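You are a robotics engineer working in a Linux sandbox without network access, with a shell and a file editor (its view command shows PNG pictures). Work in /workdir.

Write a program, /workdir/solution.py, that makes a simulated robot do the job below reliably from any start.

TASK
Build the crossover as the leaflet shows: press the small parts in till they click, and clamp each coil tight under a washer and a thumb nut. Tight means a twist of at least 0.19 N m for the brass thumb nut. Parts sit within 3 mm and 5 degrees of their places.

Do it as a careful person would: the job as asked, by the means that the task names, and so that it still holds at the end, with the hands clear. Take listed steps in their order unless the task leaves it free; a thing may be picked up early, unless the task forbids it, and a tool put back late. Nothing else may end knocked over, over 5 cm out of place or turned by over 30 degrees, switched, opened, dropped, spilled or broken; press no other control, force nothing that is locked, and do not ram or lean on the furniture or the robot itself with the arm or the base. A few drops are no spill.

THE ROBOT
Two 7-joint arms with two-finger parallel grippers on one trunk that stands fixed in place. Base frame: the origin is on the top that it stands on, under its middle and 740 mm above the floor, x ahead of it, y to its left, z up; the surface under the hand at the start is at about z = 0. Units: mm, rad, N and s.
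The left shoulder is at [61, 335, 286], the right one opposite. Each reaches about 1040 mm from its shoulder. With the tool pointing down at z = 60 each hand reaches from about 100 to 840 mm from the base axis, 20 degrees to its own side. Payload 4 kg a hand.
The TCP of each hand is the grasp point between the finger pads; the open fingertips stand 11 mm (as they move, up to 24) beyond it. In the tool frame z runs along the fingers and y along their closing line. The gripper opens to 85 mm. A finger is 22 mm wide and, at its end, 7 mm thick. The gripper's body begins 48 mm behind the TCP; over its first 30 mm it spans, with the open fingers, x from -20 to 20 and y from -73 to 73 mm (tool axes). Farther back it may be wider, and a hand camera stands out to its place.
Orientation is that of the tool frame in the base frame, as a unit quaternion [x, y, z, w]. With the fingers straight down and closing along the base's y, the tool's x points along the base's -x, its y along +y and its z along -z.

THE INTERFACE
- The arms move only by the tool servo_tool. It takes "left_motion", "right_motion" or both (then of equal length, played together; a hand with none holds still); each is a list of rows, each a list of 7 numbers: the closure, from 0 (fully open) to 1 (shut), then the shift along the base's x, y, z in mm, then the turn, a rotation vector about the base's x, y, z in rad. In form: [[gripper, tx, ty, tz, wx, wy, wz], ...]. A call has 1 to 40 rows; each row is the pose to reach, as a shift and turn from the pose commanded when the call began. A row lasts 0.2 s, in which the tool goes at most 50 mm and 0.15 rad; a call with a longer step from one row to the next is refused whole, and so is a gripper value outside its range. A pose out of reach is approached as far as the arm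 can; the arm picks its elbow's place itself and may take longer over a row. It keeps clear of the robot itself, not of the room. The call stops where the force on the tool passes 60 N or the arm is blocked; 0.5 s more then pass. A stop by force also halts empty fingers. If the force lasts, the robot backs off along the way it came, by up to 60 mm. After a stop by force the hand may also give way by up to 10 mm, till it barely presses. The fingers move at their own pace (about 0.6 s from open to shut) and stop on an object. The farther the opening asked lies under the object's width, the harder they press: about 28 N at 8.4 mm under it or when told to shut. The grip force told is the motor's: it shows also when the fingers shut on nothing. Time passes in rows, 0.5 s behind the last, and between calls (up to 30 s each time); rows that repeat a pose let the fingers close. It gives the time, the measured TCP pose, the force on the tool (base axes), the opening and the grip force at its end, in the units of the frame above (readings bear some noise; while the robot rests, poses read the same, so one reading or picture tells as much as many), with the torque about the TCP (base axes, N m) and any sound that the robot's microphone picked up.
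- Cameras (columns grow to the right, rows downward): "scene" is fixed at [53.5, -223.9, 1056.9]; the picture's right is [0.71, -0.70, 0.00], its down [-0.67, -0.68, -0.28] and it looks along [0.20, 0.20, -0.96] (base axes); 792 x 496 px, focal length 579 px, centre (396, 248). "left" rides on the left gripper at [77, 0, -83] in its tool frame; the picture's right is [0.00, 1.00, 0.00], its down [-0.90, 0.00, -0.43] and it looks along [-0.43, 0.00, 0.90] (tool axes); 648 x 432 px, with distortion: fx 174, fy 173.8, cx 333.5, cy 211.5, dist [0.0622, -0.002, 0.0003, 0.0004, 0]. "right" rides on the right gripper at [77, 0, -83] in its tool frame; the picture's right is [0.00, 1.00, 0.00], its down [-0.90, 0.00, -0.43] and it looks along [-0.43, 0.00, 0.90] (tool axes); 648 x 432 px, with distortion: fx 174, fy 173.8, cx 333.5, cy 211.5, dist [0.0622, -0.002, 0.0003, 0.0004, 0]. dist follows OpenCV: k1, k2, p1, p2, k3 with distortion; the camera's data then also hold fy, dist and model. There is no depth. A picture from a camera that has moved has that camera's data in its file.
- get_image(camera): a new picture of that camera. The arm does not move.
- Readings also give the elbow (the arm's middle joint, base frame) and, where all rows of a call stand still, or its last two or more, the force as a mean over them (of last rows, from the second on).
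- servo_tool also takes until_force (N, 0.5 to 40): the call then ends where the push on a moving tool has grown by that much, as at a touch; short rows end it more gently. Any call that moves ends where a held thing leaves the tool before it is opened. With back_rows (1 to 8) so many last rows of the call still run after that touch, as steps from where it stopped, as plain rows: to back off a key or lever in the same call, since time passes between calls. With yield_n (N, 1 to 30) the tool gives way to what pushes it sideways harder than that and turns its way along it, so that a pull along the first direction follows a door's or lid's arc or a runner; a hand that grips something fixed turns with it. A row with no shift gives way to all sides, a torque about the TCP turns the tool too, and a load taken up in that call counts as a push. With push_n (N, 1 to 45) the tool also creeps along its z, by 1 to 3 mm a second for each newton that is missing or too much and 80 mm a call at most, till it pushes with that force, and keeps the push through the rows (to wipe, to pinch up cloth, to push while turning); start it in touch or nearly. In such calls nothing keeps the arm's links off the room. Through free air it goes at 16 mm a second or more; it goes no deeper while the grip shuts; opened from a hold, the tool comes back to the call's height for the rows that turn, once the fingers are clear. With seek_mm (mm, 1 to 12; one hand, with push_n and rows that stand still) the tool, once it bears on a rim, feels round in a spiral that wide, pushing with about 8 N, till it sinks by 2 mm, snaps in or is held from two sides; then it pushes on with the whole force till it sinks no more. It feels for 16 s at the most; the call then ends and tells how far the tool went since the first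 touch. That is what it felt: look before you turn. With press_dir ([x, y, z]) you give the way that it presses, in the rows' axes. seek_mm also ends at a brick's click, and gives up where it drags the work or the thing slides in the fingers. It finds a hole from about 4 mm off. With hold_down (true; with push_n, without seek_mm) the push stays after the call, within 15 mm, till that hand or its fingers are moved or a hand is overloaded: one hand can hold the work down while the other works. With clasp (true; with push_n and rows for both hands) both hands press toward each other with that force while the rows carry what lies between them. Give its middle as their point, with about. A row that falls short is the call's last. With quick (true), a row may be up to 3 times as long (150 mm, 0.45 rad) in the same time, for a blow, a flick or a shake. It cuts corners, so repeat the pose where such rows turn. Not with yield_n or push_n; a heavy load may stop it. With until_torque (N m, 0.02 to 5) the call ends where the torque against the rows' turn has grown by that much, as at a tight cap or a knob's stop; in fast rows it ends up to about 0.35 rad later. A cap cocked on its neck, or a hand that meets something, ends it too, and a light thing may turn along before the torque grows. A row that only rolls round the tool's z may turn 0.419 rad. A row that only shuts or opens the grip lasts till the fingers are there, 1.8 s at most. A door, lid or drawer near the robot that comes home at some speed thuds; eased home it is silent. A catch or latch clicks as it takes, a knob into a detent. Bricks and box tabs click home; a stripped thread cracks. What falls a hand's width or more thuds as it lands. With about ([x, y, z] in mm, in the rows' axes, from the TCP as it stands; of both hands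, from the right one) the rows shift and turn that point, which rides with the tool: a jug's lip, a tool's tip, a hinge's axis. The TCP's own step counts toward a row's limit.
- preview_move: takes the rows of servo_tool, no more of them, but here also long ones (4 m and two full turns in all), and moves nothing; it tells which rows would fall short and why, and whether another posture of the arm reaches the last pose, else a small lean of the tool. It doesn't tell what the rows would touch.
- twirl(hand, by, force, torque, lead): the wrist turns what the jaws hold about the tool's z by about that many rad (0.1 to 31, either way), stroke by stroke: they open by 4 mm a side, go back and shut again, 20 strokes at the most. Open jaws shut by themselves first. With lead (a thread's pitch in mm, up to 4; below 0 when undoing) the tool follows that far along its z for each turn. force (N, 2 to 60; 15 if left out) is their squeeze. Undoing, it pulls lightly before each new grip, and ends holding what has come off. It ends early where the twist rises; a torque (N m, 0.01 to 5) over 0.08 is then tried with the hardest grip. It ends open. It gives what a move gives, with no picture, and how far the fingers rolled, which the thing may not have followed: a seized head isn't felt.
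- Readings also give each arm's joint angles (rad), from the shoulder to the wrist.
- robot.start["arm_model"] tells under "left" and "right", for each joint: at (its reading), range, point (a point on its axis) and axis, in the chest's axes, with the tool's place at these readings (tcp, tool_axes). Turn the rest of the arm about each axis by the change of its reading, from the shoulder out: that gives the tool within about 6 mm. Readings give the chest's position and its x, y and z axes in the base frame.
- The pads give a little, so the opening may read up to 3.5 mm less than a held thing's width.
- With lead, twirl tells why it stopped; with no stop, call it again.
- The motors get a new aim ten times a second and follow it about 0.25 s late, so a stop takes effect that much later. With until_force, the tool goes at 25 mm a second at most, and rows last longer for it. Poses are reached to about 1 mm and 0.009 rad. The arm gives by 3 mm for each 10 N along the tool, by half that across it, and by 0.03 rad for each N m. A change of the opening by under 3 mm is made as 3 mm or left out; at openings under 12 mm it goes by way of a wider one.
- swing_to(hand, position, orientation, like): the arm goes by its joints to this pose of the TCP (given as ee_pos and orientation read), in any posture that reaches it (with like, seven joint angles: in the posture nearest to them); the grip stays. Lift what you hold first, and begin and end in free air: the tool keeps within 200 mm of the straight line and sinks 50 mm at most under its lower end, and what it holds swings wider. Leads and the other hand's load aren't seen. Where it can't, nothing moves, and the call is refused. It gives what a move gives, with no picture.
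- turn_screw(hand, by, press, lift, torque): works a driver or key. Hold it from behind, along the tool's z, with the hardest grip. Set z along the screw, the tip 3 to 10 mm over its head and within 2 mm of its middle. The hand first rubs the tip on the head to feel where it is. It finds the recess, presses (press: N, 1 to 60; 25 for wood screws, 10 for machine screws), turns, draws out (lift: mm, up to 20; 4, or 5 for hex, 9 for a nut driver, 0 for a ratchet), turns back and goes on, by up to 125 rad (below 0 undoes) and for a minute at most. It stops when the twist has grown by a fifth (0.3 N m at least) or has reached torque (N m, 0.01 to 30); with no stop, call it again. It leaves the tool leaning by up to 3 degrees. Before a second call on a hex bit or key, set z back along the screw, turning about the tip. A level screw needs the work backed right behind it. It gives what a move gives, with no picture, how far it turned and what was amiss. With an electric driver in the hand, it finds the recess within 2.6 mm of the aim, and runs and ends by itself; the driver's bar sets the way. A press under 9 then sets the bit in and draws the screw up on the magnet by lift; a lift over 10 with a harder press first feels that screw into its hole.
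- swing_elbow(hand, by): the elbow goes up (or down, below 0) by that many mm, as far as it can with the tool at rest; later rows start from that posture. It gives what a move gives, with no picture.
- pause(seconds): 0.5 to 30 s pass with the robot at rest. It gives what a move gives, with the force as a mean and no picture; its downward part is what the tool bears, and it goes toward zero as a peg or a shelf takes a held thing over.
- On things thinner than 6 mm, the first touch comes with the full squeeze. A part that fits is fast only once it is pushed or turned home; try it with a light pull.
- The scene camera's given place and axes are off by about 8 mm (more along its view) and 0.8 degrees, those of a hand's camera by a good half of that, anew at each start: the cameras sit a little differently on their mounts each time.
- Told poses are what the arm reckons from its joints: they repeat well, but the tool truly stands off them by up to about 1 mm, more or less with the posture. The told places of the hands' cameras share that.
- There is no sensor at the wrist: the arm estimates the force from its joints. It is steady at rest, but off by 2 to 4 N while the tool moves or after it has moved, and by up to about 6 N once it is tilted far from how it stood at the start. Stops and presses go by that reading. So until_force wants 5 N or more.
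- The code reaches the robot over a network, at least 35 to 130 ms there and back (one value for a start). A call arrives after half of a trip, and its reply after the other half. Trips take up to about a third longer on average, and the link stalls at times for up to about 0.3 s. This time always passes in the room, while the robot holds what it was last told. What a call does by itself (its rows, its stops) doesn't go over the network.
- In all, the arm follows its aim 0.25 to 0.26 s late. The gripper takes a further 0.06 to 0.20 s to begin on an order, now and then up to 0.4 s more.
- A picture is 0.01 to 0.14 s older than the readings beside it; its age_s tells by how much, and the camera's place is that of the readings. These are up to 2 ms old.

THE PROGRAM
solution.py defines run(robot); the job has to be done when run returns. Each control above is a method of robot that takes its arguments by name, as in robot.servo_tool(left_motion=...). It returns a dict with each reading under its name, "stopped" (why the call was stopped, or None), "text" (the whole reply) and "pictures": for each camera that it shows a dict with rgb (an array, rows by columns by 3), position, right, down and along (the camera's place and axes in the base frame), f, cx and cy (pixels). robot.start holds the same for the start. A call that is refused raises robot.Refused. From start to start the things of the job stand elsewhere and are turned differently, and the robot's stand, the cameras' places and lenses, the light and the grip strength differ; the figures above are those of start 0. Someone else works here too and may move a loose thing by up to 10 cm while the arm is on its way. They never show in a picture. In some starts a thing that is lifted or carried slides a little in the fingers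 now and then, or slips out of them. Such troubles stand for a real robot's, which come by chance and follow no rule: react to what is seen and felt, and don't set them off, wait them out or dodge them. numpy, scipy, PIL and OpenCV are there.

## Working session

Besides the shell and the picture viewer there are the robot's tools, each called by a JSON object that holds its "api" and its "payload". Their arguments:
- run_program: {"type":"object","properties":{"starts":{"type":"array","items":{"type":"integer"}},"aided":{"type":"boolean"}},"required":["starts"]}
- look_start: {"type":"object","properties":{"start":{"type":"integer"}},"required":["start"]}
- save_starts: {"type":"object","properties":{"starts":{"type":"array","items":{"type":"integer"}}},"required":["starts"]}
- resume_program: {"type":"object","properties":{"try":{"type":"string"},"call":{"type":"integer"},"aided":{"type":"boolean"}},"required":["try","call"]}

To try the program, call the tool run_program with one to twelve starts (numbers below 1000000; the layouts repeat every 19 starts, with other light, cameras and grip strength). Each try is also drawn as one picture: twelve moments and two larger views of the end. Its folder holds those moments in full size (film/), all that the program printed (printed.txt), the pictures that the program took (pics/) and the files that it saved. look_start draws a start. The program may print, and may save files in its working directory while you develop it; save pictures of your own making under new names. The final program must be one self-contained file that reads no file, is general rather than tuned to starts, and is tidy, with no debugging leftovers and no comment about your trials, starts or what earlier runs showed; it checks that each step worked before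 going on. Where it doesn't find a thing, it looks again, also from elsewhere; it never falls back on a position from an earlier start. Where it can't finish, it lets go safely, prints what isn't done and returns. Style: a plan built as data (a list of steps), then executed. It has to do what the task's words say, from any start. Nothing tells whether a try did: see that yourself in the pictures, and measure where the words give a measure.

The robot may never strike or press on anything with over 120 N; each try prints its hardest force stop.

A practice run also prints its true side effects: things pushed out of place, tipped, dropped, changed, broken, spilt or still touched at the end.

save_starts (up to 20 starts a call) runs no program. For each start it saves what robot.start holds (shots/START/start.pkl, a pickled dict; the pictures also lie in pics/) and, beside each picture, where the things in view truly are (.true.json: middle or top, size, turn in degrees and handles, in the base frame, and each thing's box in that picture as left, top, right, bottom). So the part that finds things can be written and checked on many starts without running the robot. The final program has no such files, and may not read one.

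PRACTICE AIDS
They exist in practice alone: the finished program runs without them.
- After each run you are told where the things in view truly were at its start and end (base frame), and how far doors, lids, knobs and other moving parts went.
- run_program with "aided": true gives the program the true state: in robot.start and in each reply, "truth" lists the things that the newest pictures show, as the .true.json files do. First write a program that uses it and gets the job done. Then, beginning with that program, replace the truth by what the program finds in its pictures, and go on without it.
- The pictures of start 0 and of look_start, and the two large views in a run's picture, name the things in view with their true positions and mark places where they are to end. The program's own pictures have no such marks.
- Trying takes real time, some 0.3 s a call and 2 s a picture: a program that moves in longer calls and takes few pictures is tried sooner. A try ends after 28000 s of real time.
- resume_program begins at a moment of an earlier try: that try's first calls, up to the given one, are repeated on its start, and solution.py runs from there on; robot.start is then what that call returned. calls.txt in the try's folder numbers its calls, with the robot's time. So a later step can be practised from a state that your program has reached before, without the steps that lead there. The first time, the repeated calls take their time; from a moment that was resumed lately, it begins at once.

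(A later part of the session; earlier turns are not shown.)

View /workdir/v/a.png

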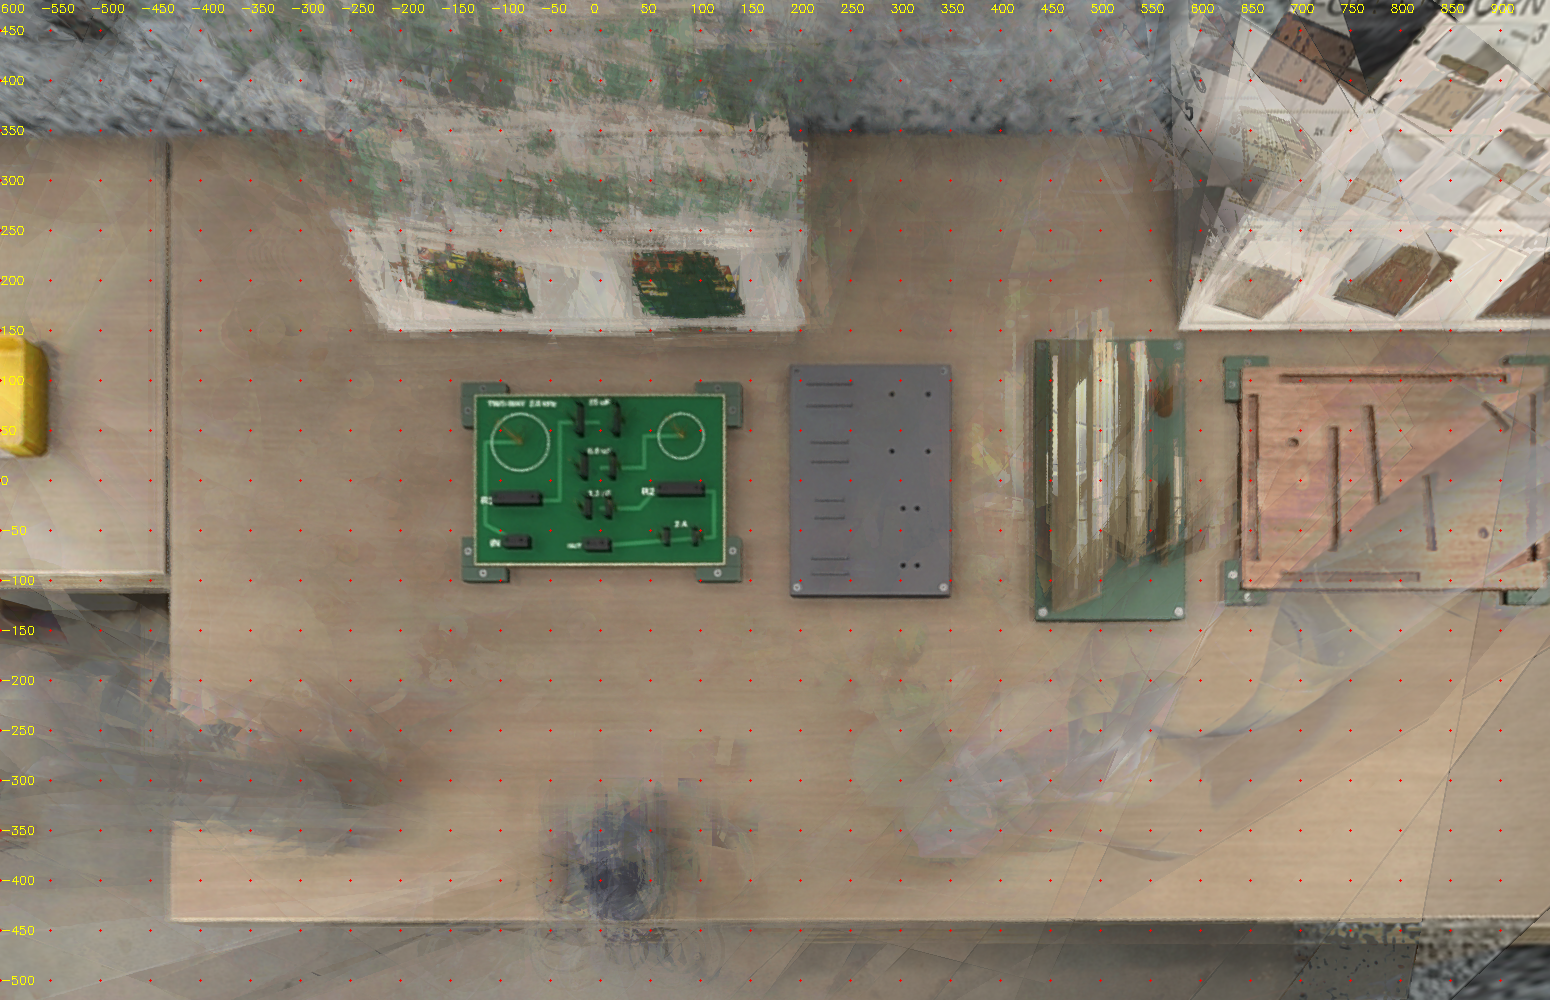

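```bash
mkdir -p /workdir/src; cd /workdir/src; cat > 00_head.py <<'EOF'
"""Builds the loudspeaker crossover that the leaflet shows.

The hand cameras find the board, calibrate themselves on its print and find the loose parts.
Every path is tried on a model of the arm and the bench before it is driven. Units: mm, rad, N.
"""
import itertools
from collections import namedtuple

import cv2
import numpy as np
from scipy.optimize import least_squares
from scipy.spatial.transform import Rotation

EOF
cat > 10_job.py <<'EOF'
# ---------------------------------------------------------------- the job

# A part's own frame: x along it, z up as it sits on the board, the origin in its body's middle.
Kind = namedtuple("Kind", "name shape size colour pitch")
BLUE = Kind("blue capacitor", "tube", (30, 16, 16), "blue", 0)
YELLOW = Kind("yellow capacitor", "tube", (38, 20, 20), "yellow", 0)
RED = Kind("red capacitor", "tube", (46, 26, 26), "red", 0)
FUSE = Kind("fuse", "tube", (38, 12, 12), "white", 0)
RESISTOR = Kind("resistor", "block", (48, 13, 13), "white", 36)
PLUG = Kind("terminal plug", "block", (27, 15, 18), "green", 14)
LARGE_COIL = Kind("large coil", "disc", (54, 54, 26), "coil", 0)
SMALL_COIL = Kind("small coil", "disc", (42, 42, 20), "coil", 0)
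WASHER = Kind("washer", "disc", (28, 28, 8), "white", 0)
NUT = Kind("thumb nut", "disc", (26, 26, 15), "brass", 0)
PIN_LENGTH = 8

# The leaflet's steps. A seat is the middle of the fitted part in the board's frame: x to the
# right as the print reads, y away from the reader, z above the bench.
Step = namedtuple("Step", "action kind place seat")
PLAN = [
    Step("clip", BLUE, "3.3 uF", (0, -29, 24)),
    Step("clip", YELLOW, "6.8 uF", (0, 12, 26)),
    Step("clip", RED, "15 uF", (0, 58, 29)),
    Step("plug", RESISTOR, "R1", (-80, -21, 27)),
    Step("plug", RESISTOR, "R2", (82, -12, 27)),
    Step("clip", FUSE, "2 A", (82, -60, 22)),
    Step("plug", PLUG, "IN", (-80, -64, 29.5)),
    Step("plug", PLUG, "OUT", (0, -67, 29.5)),
    Step("stack", LARGE_COIL, "left stud", (-80, 38, 25)),
    Step("stack", SMALL_COIL, "right stud", (82, 44, 22)),
    Step("stack", WASHER, "left stud", (-80, 38, 42)),
    Step("stack", WASHER, "right stud", (82, 44, 36)),
    Step("screw", NUT, "left stud", (-80, 38, 53.5)),
    Step("screw", NUT, "right stud", (82, 44, 47.5)),
]

# The board's drawing, and the fixed things of its bench, in the board's frame.
BOARD_TOP = 12
BOARD_HALF = (124.3, 84.3)
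PRINTED_RINGS = [(-79.3, 37.45, 28.3), (81.35, 43.5, 22.4)]
STUD_TOPS = {"left stud": 53, "right stud": 47}
FITTING_TOP = {"clip": 28, "plug": 20.5}
PLATE = (190, 350, -115, 115, 12)
BENCH_BOXES = [  # x from, x to, y from, y to, top
    (-125, 125, -85, 85, BOARD_TOP),
    (-140, -92, -100, -54, 9), (92, 140, -100, -54, 9),
    (-140, -92, 54, 100, 9), (92, 140, 54, 100, 9),
    PLATE,
    (434, 586, -140, 140, 12), (449, 600, -135, 135, 96),  # the next job's rack and its boards
    (575, 1500, 145, 400, 280), (620, 1500, -130, 145, 40),
    (-900, -540, -100, 400, 60),
    (-3000, 3000, 350, 1000, 3000),  # the wall
]
LEAFLET_SIZE = (420, 193, 265)

EOF
cat > 20_geom.py <<'EOF'
# ---------------------------------------------------------------- geometry

UP = np.array([0.0, 0.0, 1.0])
FINGERS_DOWN = np.diag([-1.0, 1.0, -1.0])


def spin(axis, angle):
    """The rotation matrix for a turn about a unit axis."""
    x, y, z = axis
    cross = np.array([[0, -z, y], [z, 0, -x], [-y, x, 0]])
    return np.eye(3) + np.sin(angle) * cross + (1 - np.cos(angle)) * cross @ cross


def frame(position, rotation=np.eye(3)):
    result = np.eye(4)
    result[:3, :3], result[:3, 3] = rotation, position
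    return result


def level_frame(x, y, z, yaw):
    return frame((x, y, z), spin(UP, yaw))


def nudge(change):
    """A frame from a shift and a rotation vector."""
    return frame(change[:3], cv2.Rodrigues(np.array(change[3:6], float))[0])


def apply(transform, points):
    return np.asarray(points, float) @ transform[:3, :3].T + transform[:3, 3]


def inverse(transform):
    return np.linalg.inv(transform)


def turn_between(start, end):
    return cv2.Rodrigues(end @ start.T)[0].ravel()


def wrap(angle):
    return (angle + np.pi) % (2 * np.pi) - np.pi


def heading(vector):
    return np.arctan2(vector[1], vector[0])


def level(angle):
    return np.array([np.cos(angle), np.sin(angle), 0.0])


def tool_frame(pose):
    """A tool pose is [x, y, z, yaw, tilt, roll]; a positive tilt leans the hand to its camera's side."""
    turn = spin(UP, pose[3]) @ spin((1, 0, 0), pose[5]) @ spin((0, -1, 0), pose[4])
    return frame(pose[:3], turn @ FINGERS_DOWN)


def tool_pose(transform):
    yaw, roll, pitch = Rotation.from_matrix(transform[:3, :3] @ FINGERS_DOWN).as_euler("ZXY")
    return np.r_[transform[:3, 3], yaw, -pitch, roll]


def at_height(pose, z):
    return np.r_[pose[:2], z, pose[3:]]


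def raised(pose, by):
    return at_height(pose, pose[2] + by)


def between(waypoints, step=20.0, turn=0.1):
    """Closely spaced poses along the waypoints, without the first."""
    poses = []
    for start, end in zip(waypoints, waypoints[1:]):
        change = end - start
        count = np.ceil(max(np.linalg.norm(change[:3]) / step, np.abs(change[3:]).sum() / turn, 1))
        poses += [start + change * f for f in np.arange(1, count + 1) / count]
    return poses


def grid(*axes):
    return np.array(list(itertools.product(*axes)), float)


def ring(radius, z, count=32):
    angles = np.arange(count) * 2 * np.pi / count
    return np.c_[radius * np.cos(angles), radius * np.sin(angles), np.full(count, z)]


def body_points(kind):
    """The corners of a part's body, in its own frame."""
    half = np.array(kind.size) / 2
    if kind.shape == "block":
        return grid(*[(-h, h) for h in half])
    if kind.shape == "disc":
        return np.vstack([ring(half[0], z, 48) for z in (-half[2], half[2])])
    return np.vstack([ring(half[1], x, 24) for x in (-half[0], half[0])])[:, ::-1]


def pin_points(kind, out=PIN_LENGTH):
    return grid((-kind.pitch / 2, kind.pitch / 2), [0], [-kind.size[2] / 2 - out])


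def outer_points(kind):
    return np.vstack([body_points(kind), pin_points(kind)]) if kind.pitch else body_points(kind)


# A solid is convex: rows [normal, offset], each at most the distance to it.

def solid_round(points, normals):
    normals = np.asarray(normals, float)
    normals = normals / np.linalg.norm(normals, axis=1, keepdims=True)
    return np.c_[normals, -(np.asarray(points) @ normals.T).max(axis=0)]


def moved_solid(solid, transform):
    return solid @ inverse(transform)


ALL_ROUND = np.array([n for n in grid(*[(-1, 0, 1)] * 3) if n.any()])


def box_solid(x0, x1, y0, y1, top, bottom=-50):
    return solid_round(grid((x0, x1), (y0, y1), (bottom, top)), ALL_ROUND)


def column_solid(x, y, radius, top):
    points = np.vstack([ring(radius, z) for z in (-50, top)]) + (x, y, 0)
    return solid_round(points, np.vstack([ring(1, 0, 16), ring(1, 1, 8), [UP]]))


class Obstacles:
    def __init__(self, solids, balls=None):
        self.planes = np.vstack(solids).astype(np.float32)
        self.starts = np.cumsum([0] + [len(solid) for solid in solids[:-1]])
        self.balls = balls

    def clearance(self, balls):
        """The smallest gap between the obstacles and the balls, rows [x, y, z, radius]."""
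        sides = self.planes[:, :3] @ balls[:, :3].T.astype(np.float32) + self.planes[:, 3:]
        gap = (np.maximum.reduceat(sides, self.starts).min(axis=0) - balls[:, 3]).min()
        if self.balls is not None:
            apart = np.linalg.norm(balls[:, None, :3] - self.balls[:, :3], axis=2)
            gap = min(gap, (apart - balls[:, 3:] - self.balls[:, 3]).min())
        return gap


def moved_balls(balls, transform):
    return np.c_[apply(transform, balls[:, :3]), balls[:, 3]]

EOF
cat > 30_arm.py <<'EOF'
# ---------------------------------------------------------------- the robot's model

FULL_OPENING = 85.0
FINGER_HALF = 11.0
CAMERA_MOUNT = frame((77, 0, -83), spin((0, -1, 0), 0.445) @ spin(UP, np.pi / 2))
ROBOT_SOLIDS = [column_solid(0, 0, 70, 110), column_solid(0, 0, 30, 1200),
                column_solid(60, 330, 50, 340), column_solid(60, -330, 50, 340)]


def fingertip(opening):
    """How far the fingertips stand beyond the TCP; they swing on a 57 mm link."""
    return np.sqrt(57.1 ** 2 - (opening / 2 - 4.9) ** 2) - 32.8


def with_radius(points, radius):
    return np.c_[points, np.full(len(points), radius)]


def hand_balls(opening):
    """Balls that cover the fingers, the gripper, its camera and the wrist, in the tool frame."""
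    tip, half = fingertip(opening), opening / 2
    finger = np.vstack([
        with_radius(grid(np.linspace(-11, 11, 6), (half, half + 7), (tip, tip - 6)), 0),
        with_radius(grid((-7, 0, 7), [half + 5], (tip - 14, tip - 22)), 5),
        with_radius(grid((-7, 7), [half + 11], [tip - 32]), 9),
        with_radius(grid((-7, 7), [half + 17], [tip - 45]), 12),
        with_radius(grid((-7, 7), [35 + 0.55 * half], (-56, -72)), 16)])
    return np.vstack([
        finger, finger * (1, -1, 1, 1),
        with_radius(grid([0], (-25, 0, 25), [-66]), 24),
        with_radius(grid([0], [0], (-105, -130)), 44),
        with_radius(grid([0], [0], (-165, -200, -240, -280, -310)), 50),
        with_radius(grid([77], (-12, 12), [-92]), 28),
        with_radius(grid([55], (-25, 25), [-165]), 30)])


class Chain:
    """One arm's joints. Like the robot, it follows a path with the least joint motion."""

    def __init__(self, start, hand):
        model = start["arm_model"][hand]
        chest = frame(start["chest position"], np.array(start["chest axes"]).T)
        self.zero = np.array(model["at"])
        self.low, self.high = np.array(model["range"]).T
        self.points = apply(chest, model["point"])
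        axes = np.array(model["axis"]) @ chest[:3, :3].T
        self.axes = axes / np.linalg.norm(axes, axis=1, keepdims=True)
        self.tool = chest @ frame(model["tcp"], np.array(model["tool_axes"]).T)

    def forward(self, angles):
        """The tool frame, the joints' places and the joints' axes."""
        rotation, shift, places, axes = np.eye(3), np.zeros(3), [], []
        for point, axis, angle in zip(self.points, self.axes, angles - self.zero):
            places.append(rotation @ point + shift)
            axes.append(rotation @ axis)
            rotation = rotation @ spin(axis, angle)
            shift = places[-1] - rotation @ point
        return frame(shift, rotation) @ self.tool, np.array(places), np.array(axes)

    def reach(self, angles, target, lift=0.0):
        """Angles for a nearby target, with the elbow led upward by lift; None beyond a limit."""
        for _ in range(8):
            tool, places, axes = self.forward(angles)
            miss = np.r_[(target[:3, 3] - tool[:3, 3]) / 300, turn_between(tool[:3, :3], target[:3, :3])]
            if np.abs(miss).max() < 0.004 and not lift:
                inside = (angles > self.low + 0.04) & (angles < self.high - 0.04)
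                return angles if inside.all() else None
            jacobian = np.vstack([np.cross(axes, tool[:3, 3] - places).T / 300, axes.T])
            solver = jacobian.T @ np.linalg.inv(jacobian @ jacobian.T + 1e-5 * np.eye(6))
            change = solver @ miss
            if lift:
                rise = np.r_[np.cross(axes[:3], places[3] - places[:3])[:, 2], np.zeros(4)] / 300
                change, lift = change + lift * (rise - solver @ jacobian @ rise), 0.0
            if np.abs(change).max() > 0.5:
                return None
            angles = angles + change
        return None

    def elbow_height(self, angles):
        return self.forward(angles)[1][3, 2]

    def link_balls(self, angles):
        """Balls along the upper arm's outer half and the forearm."""
        places = self.forward(angles)[1]
        upper = np.linspace(places[2], places[3], 4)
        return with_radius(np.vstack([upper, np.linspace(places[3], places[5], 6)[1:]]), 62)

EOF
cat > 40_vision.py <<'EOF'
# ---------------------------------------------------------------- pictures


class View:
    """A hand camera's picture, with the tool frame at which it was taken."""

    def __init__(self, picture, tcp, opening, mount):
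        self.rgb = picture["rgb"].astype(np.float32)
        told = Rotation.from_matrix(np.array([picture[k] for k in ("right", "down", "along")]).T)
        self.tool = frame(tcp, told.as_matrix() @ CAMERA_MOUNT[:3, :3].T)
        self.opening, self.mount = opening, mount
        self.focal = np.array([picture["f"], picture.get("fy", picture["f"])])
        self.centre = np.array([picture["cx"], picture["cy"]]) - 0.5
        self.dist = np.array(picture.get("dist", np.zeros(5)), float)

    @property
    def eye(self):
        return (self.tool @ self.mount)[:3, 3]

    def project(self, points):
        local = apply(inverse(self.tool @ self.mount), points)
        depth = np.maximum(local[..., 2], 1e-3)
        x, y = local[..., 0] / depth, local[..., 1] / depth
        k1, k2, p1, p2, k3 = self.dist
        r2 = np.minimum(x * x + y * y, 10)
        gain = 1 + r2 * (k1 + r2 * (k2 + r2 * k3))
        bent = [x * gain + 2 * p1 * x * y + p2 * (r2 + 2 * x * x),
                y * gain + 2 * p2 * x * y + p1 * (r2 + 2 * y * y)]
        return np.clip(np.stack(bent, axis=-1) * self.focal + self.centre, -5000, 5000)

    def sample(self, pixels, image=None):
        """The picture's values at a two-dimensional array of pixels."""
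        image = self.rgb if image is None else image
        return cv2.remap(image, pixels.astype(np.float32), None, cv2.INTER_LINEAR)

    def open_mask(self):
        """1 where the hand itself doesn't block the view."""
        mask = np.ones(self.rgb.shape[:2], np.uint8)
        mask[:3] = mask[-3:] = mask[:, :3] = mask[:, -3:] = 0
        tip, half = fingertip(self.opening), self.opening / 2
        pieces = [grid((-22, 22), (-75, 75), (-48, -80))]
        for side in (-1, 1):
            pad = grid((-12, 12), (half - 0.7, half + 8), (tip + 1, tip - 38))
            knuckle = grid((-14, 14), (half + 2, half + 29), (tip - 35, tip - 52))
            links = np.vstack([knuckle, grid((-21, 21), (5, 75), [-60])])
            pieces += [piece * (1, side, 1) for piece in (pad, np.vstack([pad[::2] + (0, 3, 0), knuckle]), links)]
        for piece in pieces:
            hull = cv2.convexHull(self.project(apply(self.tool, piece)).round().astype(np.int32))
            cv2.fillConvexPoly(mask, hull, 0)
        return mask


def plan_points(origin, x_range, y_range, z, step):
    """A level grid of points in a frame, rows along y."""
    x, y = np.meshgrid(np.arange(*x_range, step), np.arange(*y_range, step))
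    return apply(origin, np.dstack([x, y, np.full(x.shape, z)]))


def peak(values):
    """The index of the highest value of each row, between samples too."""
    rows = np.arange(len(values))
    index = np.clip(values.argmax(axis=1), 1, values.shape[1] - 2)
    before, top, after = (values[rows, index + k] for k in (-1, 0, 1))
    return index + np.clip(0.5 * (after - before) / np.maximum(2 * top - before - after, 1e-6), -1, 1)


def find_board(views):
    """The rough frame of the green board, its front toward the robot; None if it isn't seen."""
    step = 4
    points = plan_points(np.eye(4), (-100, 900), (-600, 600), BOARD_TOP, step)
    green = np.zeros(points.shape[:2], np.float32)
    for view in views:
        red, middle, blue = np.moveaxis(view.rgb, 2, 0)
        score = np.clip(((middle - np.maximum(red, blue)) / (middle + 20) - 0.04) / 0.1, 0, 1)
        green = np.maximum(green, view.sample(view.project(points), score))
    patch = plan_points(np.eye(4), (-180, 181), (-180, 181), 0, step)
    best = (0.45, None)
    for yaw in np.radians(np.arange(0, 180, 1.5)):
        outside = (np.abs(patch @ spin(UP, yaw))[..., :2] - BOARD_HALF).max(axis=2)
        inner, rim = outside < 0, (outside >= 0) & (outside < 24)
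        score = cv2.filter2D(green, -1, (inner / inner.sum() - rim / rim.sum()).astype(np.float32))
        if score.max() > best[0]:
            middle = points.reshape(-1, 3)[score.argmax()]
            away = middle @ level(yaw + np.pi / 2) > 0
            best = (score.max(), level_frame(*middle[:2], 0, yaw if away else yaw + np.pi))
    return best[1]


def board_lines():
    """Points on the board's white rings and pale rim, with their normals and weights."""
    unit = ring(1, 0, 60)
    points = [unit * radius + (x, y, BOARD_TOP) for x, y, radius in PRINTED_RINGS]
    normals = [unit, unit]
    along = np.linspace(-0.97, 0.97, 30)[:, None]
    for normal in ring(1, 0, 4):
        points.append((normal + along * np.cross(UP, normal)) * (*BOARD_HALF, 0) + BOARD_TOP * UP)
        normals.append(np.tile(normal, (len(along), 1)))
    return np.vstack(points), np.vstack(normals), np.repeat([1.0, 0.5], 120)


def bright_lines(view):
    grey = view.rgb.min(axis=2)
    return cv2.morphologyEx(grey, cv2.MORPH_TOPHAT, np.ones((7, 7), np.uint8)) * view.open_mask()


def match_lines(view, board):
    """The board's frame in this view alone, by trying shifts and turns round the given one."""
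    points = board_lines()[0]
    response = cv2.GaussianBlur(np.minimum(bright_lines(view), 60), (0, 0), 1.2)
    for span, step in ((20, 2.5), (3, 1)):
        shifts = grid(*[np.arange(-span, span + 0.1, step)] * 3)
        tries = []
        for yaw in np.arange(-span, span + 0.1, 2 * step) / 300:
            turned = board @ level_frame(0, 0, 0, yaw)
            score = view.sample(view.project(apply(turned, points) + shifts[:, None]), response).mean(axis=1)
            tries.append((score.max(), frame(shifts[score.argmax()]) @ turned))
        board = max(tries, key=lambda t: t[0])[1]
    return board


def measure_lines(view, board, reach):
    """Where the board's lines lie in the picture: their indices, pixels and pixel normals."""
    points, normals, _ = board_lines()
    pixels = view.project(apply(board, points))
    along = view.project(apply(board, points + 0.2 * np.cross(UP, normals))) - pixels
    along /= np.linalg.norm(along, axis=1, keepdims=True) + 1e-9
    across = along[:, ::-1] * (1, -1)
    offsets = np.arange(-reach - 3, reach + 3.1, 0.25)
    line = pixels[:, None] + across[:, None] * offsets[:, None]
    grey = view.rgb.min(axis=2)
    profile = sum(view.sample(line + k * along[:, None], grey) for k in (-1, 0, 1)) / 3
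    profile = cv2.GaussianBlur(profile, (13, 1), 2.0)
    before, middle, after = profile[:, :-24], profile[:, 12:-12], profile[:, 24:]
    index = peak(middle - (before + after) / 2)
    height = (middle - np.maximum(before, after))[np.arange(len(index)), index.round().astype(int)]
    found = pixels + across * (index * 0.25 - reach)[:, None]
    good = (height > 14) & (np.abs(index * 0.25 - reach) < reach - 0.2)
    good &= view.sample(line, view.open_mask()).all(axis=1)
    return np.flatnonzero(good), found[good], across[good]


def calibrate(views, board):
    """Fits a camera's mount and the board's frame to its views; None if they don't agree."""
    points, _, weights = board_lines()
    seen = [match_lines(view, board) for view in views]
    spread = np.array([6, 6, 8, 0.01, 0.01, 0.01, 50, 50, 0.7, 0.2])

    def unpack(x):
        for view in views:
            view.mount = CAMERA_MOUNT @ nudge(x[:6])
        return board @ level_frame(*x[6:])

    def misses(x):
        fitted = unpack(x)
        return np.concatenate([
            ((view.project(apply(fitted, points[index])) - pixels) * across).sum(axis=1) * weights[index]
            for view, (index, pixels, across) in zip(views, lines)])

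    x = np.zeros(10)
    for reach in (3, 2.5, 2):
        lines = [measure_lines(view, guess, reach) for view, guess in zip(views, seen)]
        if sum(len(index) for index, _, _ in lines) < 40 * len(views):
            return None
        for loss in ("soft_l1", "cauchy"):
            x = least_squares(lambda x: np.r_[misses(x), x / spread], x, loss=loss, f_scale=0.5, x_scale=spread).x
        seen = [unpack(x)] * len(views)
    return (views[0].mount, seen[0]) if np.median(np.abs(misses(x))) < 0.45 else None

EOF
cat > 50_hand.py <<'EOF'
# ---------------------------------------------------------------- driving a hand


class Trouble(Exception):
    """Something didn't work this time; the step may be tried again."""


Route = namedtuple("Route", "poses angles")


class Hand:
    """One arm with its gripper and camera. The rig holds the newest readings."""

    def __init__(self, rig, name):
        self.rig, self.name = rig, name
        self.side = 1 if name == "left" else -1
        self.chain = Chain(rig.readings, name)
        self.mount, self.board = CAMERA_MOUNT, None
        self.closure = float(np.clip(1 - self.opening / FULL_OPENING, 0, 1))

    def reading(self, what):
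        return self.rig.readings[f"{self.name}_{what}"]

    @property
    def tool(self):
        return frame(self.reading("ee_pos"), Rotation.from_quat(self.reading("orientation")).as_matrix())

    @property
    def pose(self):
        return tool_pose(self.tool)

    @property
    def angles(self):
        return np.array(self.reading("joint angles"))

    @property
    def opening(self):
        return self.reading("grip_width")

    def balls(self):
        return np.vstack([self.chain.link_balls(self.angles), moved_balls(hand_balls(self.opening), self.tool)])

    def look(self):
        picture = self.rig.robot.get_image(camera=self.name)["pictures"][self.name]
        return View(picture, self.tool[:3, 3], self.opening, self.mount)

    def rows(self, poses):
        start = self.tool
        return [[self.closure, *map(float, np.r_[pose[:3] - start[:3, 3],
                                                 turn_between(start[:3, :3], tool_frame(pose)[:3, :3])])]
                for pose in poses]

    def servo(self, rows, **options):
        return self.rig.call("servo_tool", **{f"{self.name}_motion": rows}, **options)

    def drive(self, poses):
        for first in range(0, len(poses), 24):
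            reply = self.servo(self.rows(poses[first:first + 24]))
            if reply["stopped"]:
                raise Trouble(f"the {self.name} hand was {reply['stopped']}")
        if np.linalg.norm(self.pose[:3] - poses[-1][:3]) > 4:
            raise Trouble(f"the {self.name} hand fell short")

    def go(self, pose, step=30.0):
        """A straight move, the shorter way round."""
        start = self.pose
        pose = np.r_[pose[:3], start[3] + wrap(pose[3] - start[3]), pose[4:]]
        self.drive(between([start, pose], step, 0.12))

    def set_opening(self, opening):
        self.closure = float(np.clip(1 - opening / FULL_OPENING, 0, 1))
        return self.servo([[self.closure, 0, 0, 0, 0, 0, 0]])


class Rig:
    def __init__(self, robot):
        self.robot, self.readings = robot, robot.start
        self.hands = [Hand(self, name) for name in ("left", "right")]

    def call(self, control, **arguments):
        try:
            self.readings = getattr(self.robot, control)(**arguments)
        except self.robot.Refused as refusal:
            raise Trouble(f"{control} was refused: {refusal}") from None
        return self.readings

EOF
cat > ../build.sh <<'EOF'
#!/bin/bash
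# build.sh [extra files...]: solution.py = the sources, then the extras
cd /workdir; cat src/[0-9]*.py > core.py; cat core.py "$@" > solution.py; python3 -c "import ast;ast.parse(open('solution.py').read())"
EOF
chmod +x ../build.sh; cd ..; cat > x1.py <<'EOF'

import pickle
def run(robot):
    rig=Rig(robot); log={}
    L,R=rig.hands
    for h in rig.hands: h.go(at_height(h.pose,335))
    views=[]
    for h in rig.hands:
        h.go(np.array([330,230*h.side,335,0,0,0])); views.append(h.look())
    board=find_board(views); print(board); log['high']=[vars(v) for v in views]
    by=heading(board[:3,1])
    for h in rig.hands:
        o=R if h is L else L
        o.go(np.array([280,420*o.side,335,0,0,0]))
        vs=[]
        for X,Y,z,yaw,tilt in ((0,35,105,0,0),(0,10,95,0,.35),(-15,0,100,.8,-.3),(20,0,100,1.57,0),(0,-25,100,2.6,-.1),(0,0,130,1.2,0)):
            p=np.r_[apply(board,(X*h.side,Y,z)),by+yaw*h.side,tilt,0]
            h.go(p); vs.append(h.look()); print(h.name,np.round(h.angles,2),h.reading('elbow'))
        r=calibrate(vs,board); log[h.name]=[vars(v) for v in vs]
        h.mount,h.board=r; print(np.round(h.mount,3),np.round(h.board,3))
        h.go(np.array([330,230*h.side,335,0,0,0]))
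    log['cal']={h.name:(h.mount,h.board) for h in rig.hands}
    if abs(by)<.1:
        V=[]
        L.go(np.array([380,150,150,0,0,0]))
        R.go(np.array([400,-130,260,0,0,0])); R.go(np.array([400,-100,250,-1.57,-.6,0]))
        for yaw,w in ((0,85),(0,30),(1.57,30),(1.57,85),(1.57,0),(3.14,60)):
            L.go(np.array([380,130,150,yaw*.5,0,0])); L.go(np.array([380,130,150,yaw,0,0])); L.set_opening(w); V.append((vars(R.look()),L.tool,L.opening))
        log['hand']=V; V=[]
        L.go(np.array([380,130,200,1.57,0,0])); L.set_opening(85); L.go(np.array([330,330,335,0,0,0]))
        R.go(np.array([330,-100,200,0,0,0]))
        for p in ([260,0,130,0,-.5,0],[200,-100,130,-.5,-.4,0],[170,0,230,0,-.3,0]):
            R.go(np.array(p)); V.append(vars(R.look()))
        R.go(np.array([330,-330,335,0,0,0]))
        for p in ([250,100,200,0.5,0,0],[170,130,130,.8,-.4,0],[260,100,130,0,-.5,0]):
            L.go(np.array(p)); V.append(vars(L.look()))
        log['post']=V
    for vs in [log['high'],log['left'],log['right'],log.get('post',[]),[v[0] for v in log.get('hand',[])]]:
        for v in vs: v['rgb']=v['rgb'].astype(np.uint8)
    pickle.dump(log,open('log.pkl','wb'))
EOF
./build.sh x1.py; python3 -c "
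from core import *
print(np.round(CAMERA_MOUNT,3))"
```

```text
[[  0.     -0.903  -0.43   77.   ]
 [  1.      0.      0.      0.   ]
 [  0.     -0.43    0.903 -83.   ]
 [  0.      0.      0.      1.   ]]
```

```bash
cd /workdir && ls && cat build.sh && wc -l src/*.py x1.py && cat src/00_head.py src/10_job.py src/20_geom.py
```

```text
ba.py
build.sh
cam0.py
cams4.pkl
core.py
mont.py
pics
runs
scams.pkl
shots
solution.py
src
start0
t1.py
t2.py
t3.py
t4.py
t5.py
v
x1.py
xlib.py
#!/bin/bash
# build.sh [extra files...]: solution.py = the sources, then the extras
cd /workdir; cat src/[0-9]*.py > core.py; cat core.py "$@" > solution.py; python3 -c "import ast;ast.parse(open('solution.py').read())"
   13 src/00_head.py
   55 src/10_job.py
  151 src/20_geom.py
   87 src/30_arm.py
  168 src/40_vision.py
   86 src/50_hand.py
   40 x1.py
  600 total
"""Builds the loudspeaker crossover that the leaflet shows.

The hand cameras find the board, calibrate themselves on its print and find the loose parts.
Every path is tried on a model of the arm and the bench before it is driven. Units: mm, rad, N.
"""
import itertools
from collections import namedtuple

import cv2
import numpy as np
from scipy.optimize import least_squares
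from scipy.spatial.transform import Rotation

# ---------------------------------------------------------------- the job

# A part's own frame: x along it, z up as it sits on the board, the origin in its body's middle.
Kind = namedtuple("Kind", "name shape size colour pitch")
BLUE = Kind("blue capacitor", "tube", (30, 16, 16), "blue", 0)
YELLOW = Kind("yellow capacitor", "tube", (38, 20, 20), "yellow", 0)
RED = Kind("red capacitor", "tube", (46, 26, 26), "red", 0)
FUSE = Kind("fuse", "tube", (38, 12, 12), "white", 0)
RESISTOR = Kind("resistor", "block", (48, 13, 13), "white", 36)
PLUG = Kind("terminal plug", "block", (27, 15, 18), "green", 14)
LARGE_COIL = Kind("large coil", "disc", (54, 54, 26), "coil", 0)
SMALL_COIL = Kind("small coil", "disc", (42, 42, 20), "coil", 0)
WASHER = Kind("washer", "disc", (28, 28, 8), "white", 0)
NUT = Kind("thumb nut", "disc", (26, 26, 15), "brass", 0)
PIN_LENGTH = 8

# The leaflet's steps. A seat is the middle of the fitted part in the board's frame: x to the
# right as the print reads, y away from the reader, z above the bench.
Step = namedtuple("Step", "action kind place seat")
PLAN = [
    Step("clip", BLUE, "3.3 uF", (0, -29, 24)),
    Step("clip", YELLOW, "6.8 uF", (0, 12, 26)),
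    Step("clip", RED, "15 uF", (0, 58, 29)),
    Step("plug", RESISTOR, "R1", (-80, -21, 27)),
    Step("plug", RESISTOR, "R2", (82, -12, 27)),
    Step("clip", FUSE, "2 A", (82, -60, 22)),
    Step("plug", PLUG, "IN", (-80, -64, 29.5)),
    Step("plug", PLUG, "OUT", (0, -67, 29.5)),
    Step("stack", LARGE_COIL, "left stud", (-80, 38, 25)),
    Step("stack", SMALL_COIL, "right stud", (82, 44, 22)),
    Step("stack", WASHER, "left stud", (-80, 38, 42)),
    Step("stack", WASHER, "right stud", (82, 44, 36)),
    Step("screw", NUT, "left stud", (-80, 38, 53.5)),
    Step("screw", NUT, "right stud", (82, 44, 47.5)),
]

# The board's drawing, and the fixed things of its bench, in the board's frame.
BOARD_TOP = 12
BOARD_HALF = (124.3, 84.3)
PRINTED_RINGS = [(-79.3, 37.45, 28.3), (81.35, 43.5, 22.4)]
STUD_TOPS = {"left stud": 53, "right stud": 47}
FITTING_TOP = {"clip": 28, "plug": 20.5}
PLATE = (190, 350, -115, 115, 12)
BENCH_BOXES = [  # x from, x to, y from, y to, top
    (-125, 125, -85, 85, BOARD_TOP),
    (-140, -92, -100, -54, 9), (92, 140, -100, -54, 9),
    (-140, -92, 54, 100, 9), (92, 140, 54, 100, 9),
    PLATE,
    (434, 586, -140, 140, 12), (449, 600, -135, 135, 96),  # the next job's rack and its boards
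    (575, 1500, 145, 400, 280), (620, 1500, -130, 145, 40),
    (-900, -540, -100, 400, 60),
    (-3000, 3000, 350, 1000, 3000),  # the wall
]
LEAFLET_SIZE = (420, 193, 265)

# ---------------------------------------------------------------- geometry

UP = np.array([0.0, 0.0, 1.0])
FINGERS_DOWN = np.diag([-1.0, 1.0, -1.0])


def spin(axis, angle):
    """The rotation matrix for a turn about a unit axis."""
    x, y, z = axis
    cross = np.array([[0, -z, y], [z, 0, -x], [-y, x, 0]])
    return np.eye(3) + np.sin(angle) * cross + (1 - np.cos(angle)) * cross @ cross


def frame(position, rotation=np.eye(3)):
    result = np.eye(4)
    result[:3, :3], result[:3, 3] = rotation, position
    return result


def level_frame(x, y, z, yaw):
    return frame((x, y, z), spin(UP, yaw))


def nudge(change):
    """A frame from a shift and a rotation vector."""
    return frame(change[:3], cv2.Rodrigues(np.array(change[3:6], float))[0])


def apply(transform, points):
    return np.asarray(points, float) @ transform[:3, :3].T + transform[:3, 3]


def inverse(transform):
    return np.linalg.inv(transform)


def turn_between(start, end):
    return cv2.Rodrigues(end @ start.T)[0].ravel()


def wrap(angle):
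    return (angle + np.pi) % (2 * np.pi) - np.pi


def heading(vector):
    return np.arctan2(vector[1], vector[0])


def level(angle):
    return np.array([np.cos(angle), np.sin(angle), 0.0])


def tool_frame(pose):
    """A tool pose is [x, y, z, yaw, tilt, roll]; a positive tilt leans the hand to its camera's side."""
    turn = spin(UP, pose[3]) @ spin((1, 0, 0), pose[5]) @ spin((0, -1, 0), pose[4])
    return frame(pose[:3], turn @ FINGERS_DOWN)


def tool_pose(transform):
    yaw, roll, pitch = Rotation.from_matrix(transform[:3, :3] @ FINGERS_DOWN).as_euler("ZXY")
    return np.r_[transform[:3, 3], yaw, -pitch, roll]


def at_height(pose, z):
    return np.r_[pose[:2], z, pose[3:]]


def raised(pose, by):
    return at_height(pose, pose[2] + by)


def between(waypoints, step=20.0, turn=0.1):
    """Closely spaced poses along the waypoints, without the first."""
    poses = []
    for start, end in zip(waypoints, waypoints[1:]):
        change = end - start
        count = np.ceil(max(np.linalg.norm(change[:3]) / step, np.abs(change[3:]).sum() / turn, 1))
        poses += [start + change * f for f in np.arange(1, count + 1) / count]
    return poses


def grid(*axes):
    return np.array(list(itertools.product(*axes)), float)


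def ring(radius, z, count=32):
    angles = np.arange(count) * 2 * np.pi / count
    return np.c_[radius * np.cos(angles), radius * np.sin(angles), np.full(count, z)]


def body_points(kind):
    """The corners of a part's body, in its own frame."""
    half = np.array(kind.size) / 2
    if kind.shape == "block":
        return grid(*[(-h, h) for h in half])
    if kind.shape == "disc":
        return np.vstack([ring(half[0], z, 48) for z in (-half[2], half[2])])
    return np.vstack([ring(half[1], x, 24) for x in (-half[0], half[0])])[:, ::-1]


def pin_points(kind, out=PIN_LENGTH):
    return grid((-kind.pitch / 2, kind.pitch / 2), [0], [-kind.size[2] / 2 - out])


def outer_points(kind):
    return np.vstack([body_points(kind), pin_points(kind)]) if kind.pitch else body_points(kind)


# A solid is convex: rows [normal, offset], each at most the distance to it.

def solid_round(points, normals):
    normals = np.asarray(normals, float)
    normals = normals / np.linalg.norm(normals, axis=1, keepdims=True)
    return np.c_[normals, -(np.asarray(points) @ normals.T).max(axis=0)]


def moved_solid(solid, transform):
    return solid @ inverse(transform)


ALL_ROUND = np.array([n for n in grid(*[(-1, 0, 1)] * 3) if n.any()])


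def box_solid(x0, x1, y0, y1, top, bottom=-50):
    return solid_round(grid((x0, x1), (y0, y1), (bottom, top)), ALL_ROUND)


def column_solid(x, y, radius, top):
    points = np.vstack([ring(radius, z) for z in (-50, top)]) + (x, y, 0)
    return solid_round(points, np.vstack([ring(1, 0, 16), ring(1, 1, 8), [UP]]))


class Obstacles:
    def __init__(self, solids, balls=None):
        self.planes = np.vstack(solids).astype(np.float32)
        self.starts = np.cumsum([0] + [len(solid) for solid in solids[:-1]])
        self.balls = balls

    def clearance(self, balls):
        """The smallest gap between the obstacles and the balls, rows [x, y, z, radius]."""
        sides = self.planes[:, :3] @ balls[:, :3].T.astype(np.float32) + self.planes[:, 3:]
        gap = (np.maximum.reduceat(sides, self.starts).min(axis=0) - balls[:, 3]).min()
        if self.balls is not None:
            apart = np.linalg.norm(balls[:, None, :3] - self.balls[:, :3], axis=2)
            gap = min(gap, (apart - balls[:, 3:] - self.balls[:, 3]).min())
        return gap


def moved_balls(balls, transform):
    return np.c_[apply(transform, balls[:, :3]), balls[:, 3]]
```

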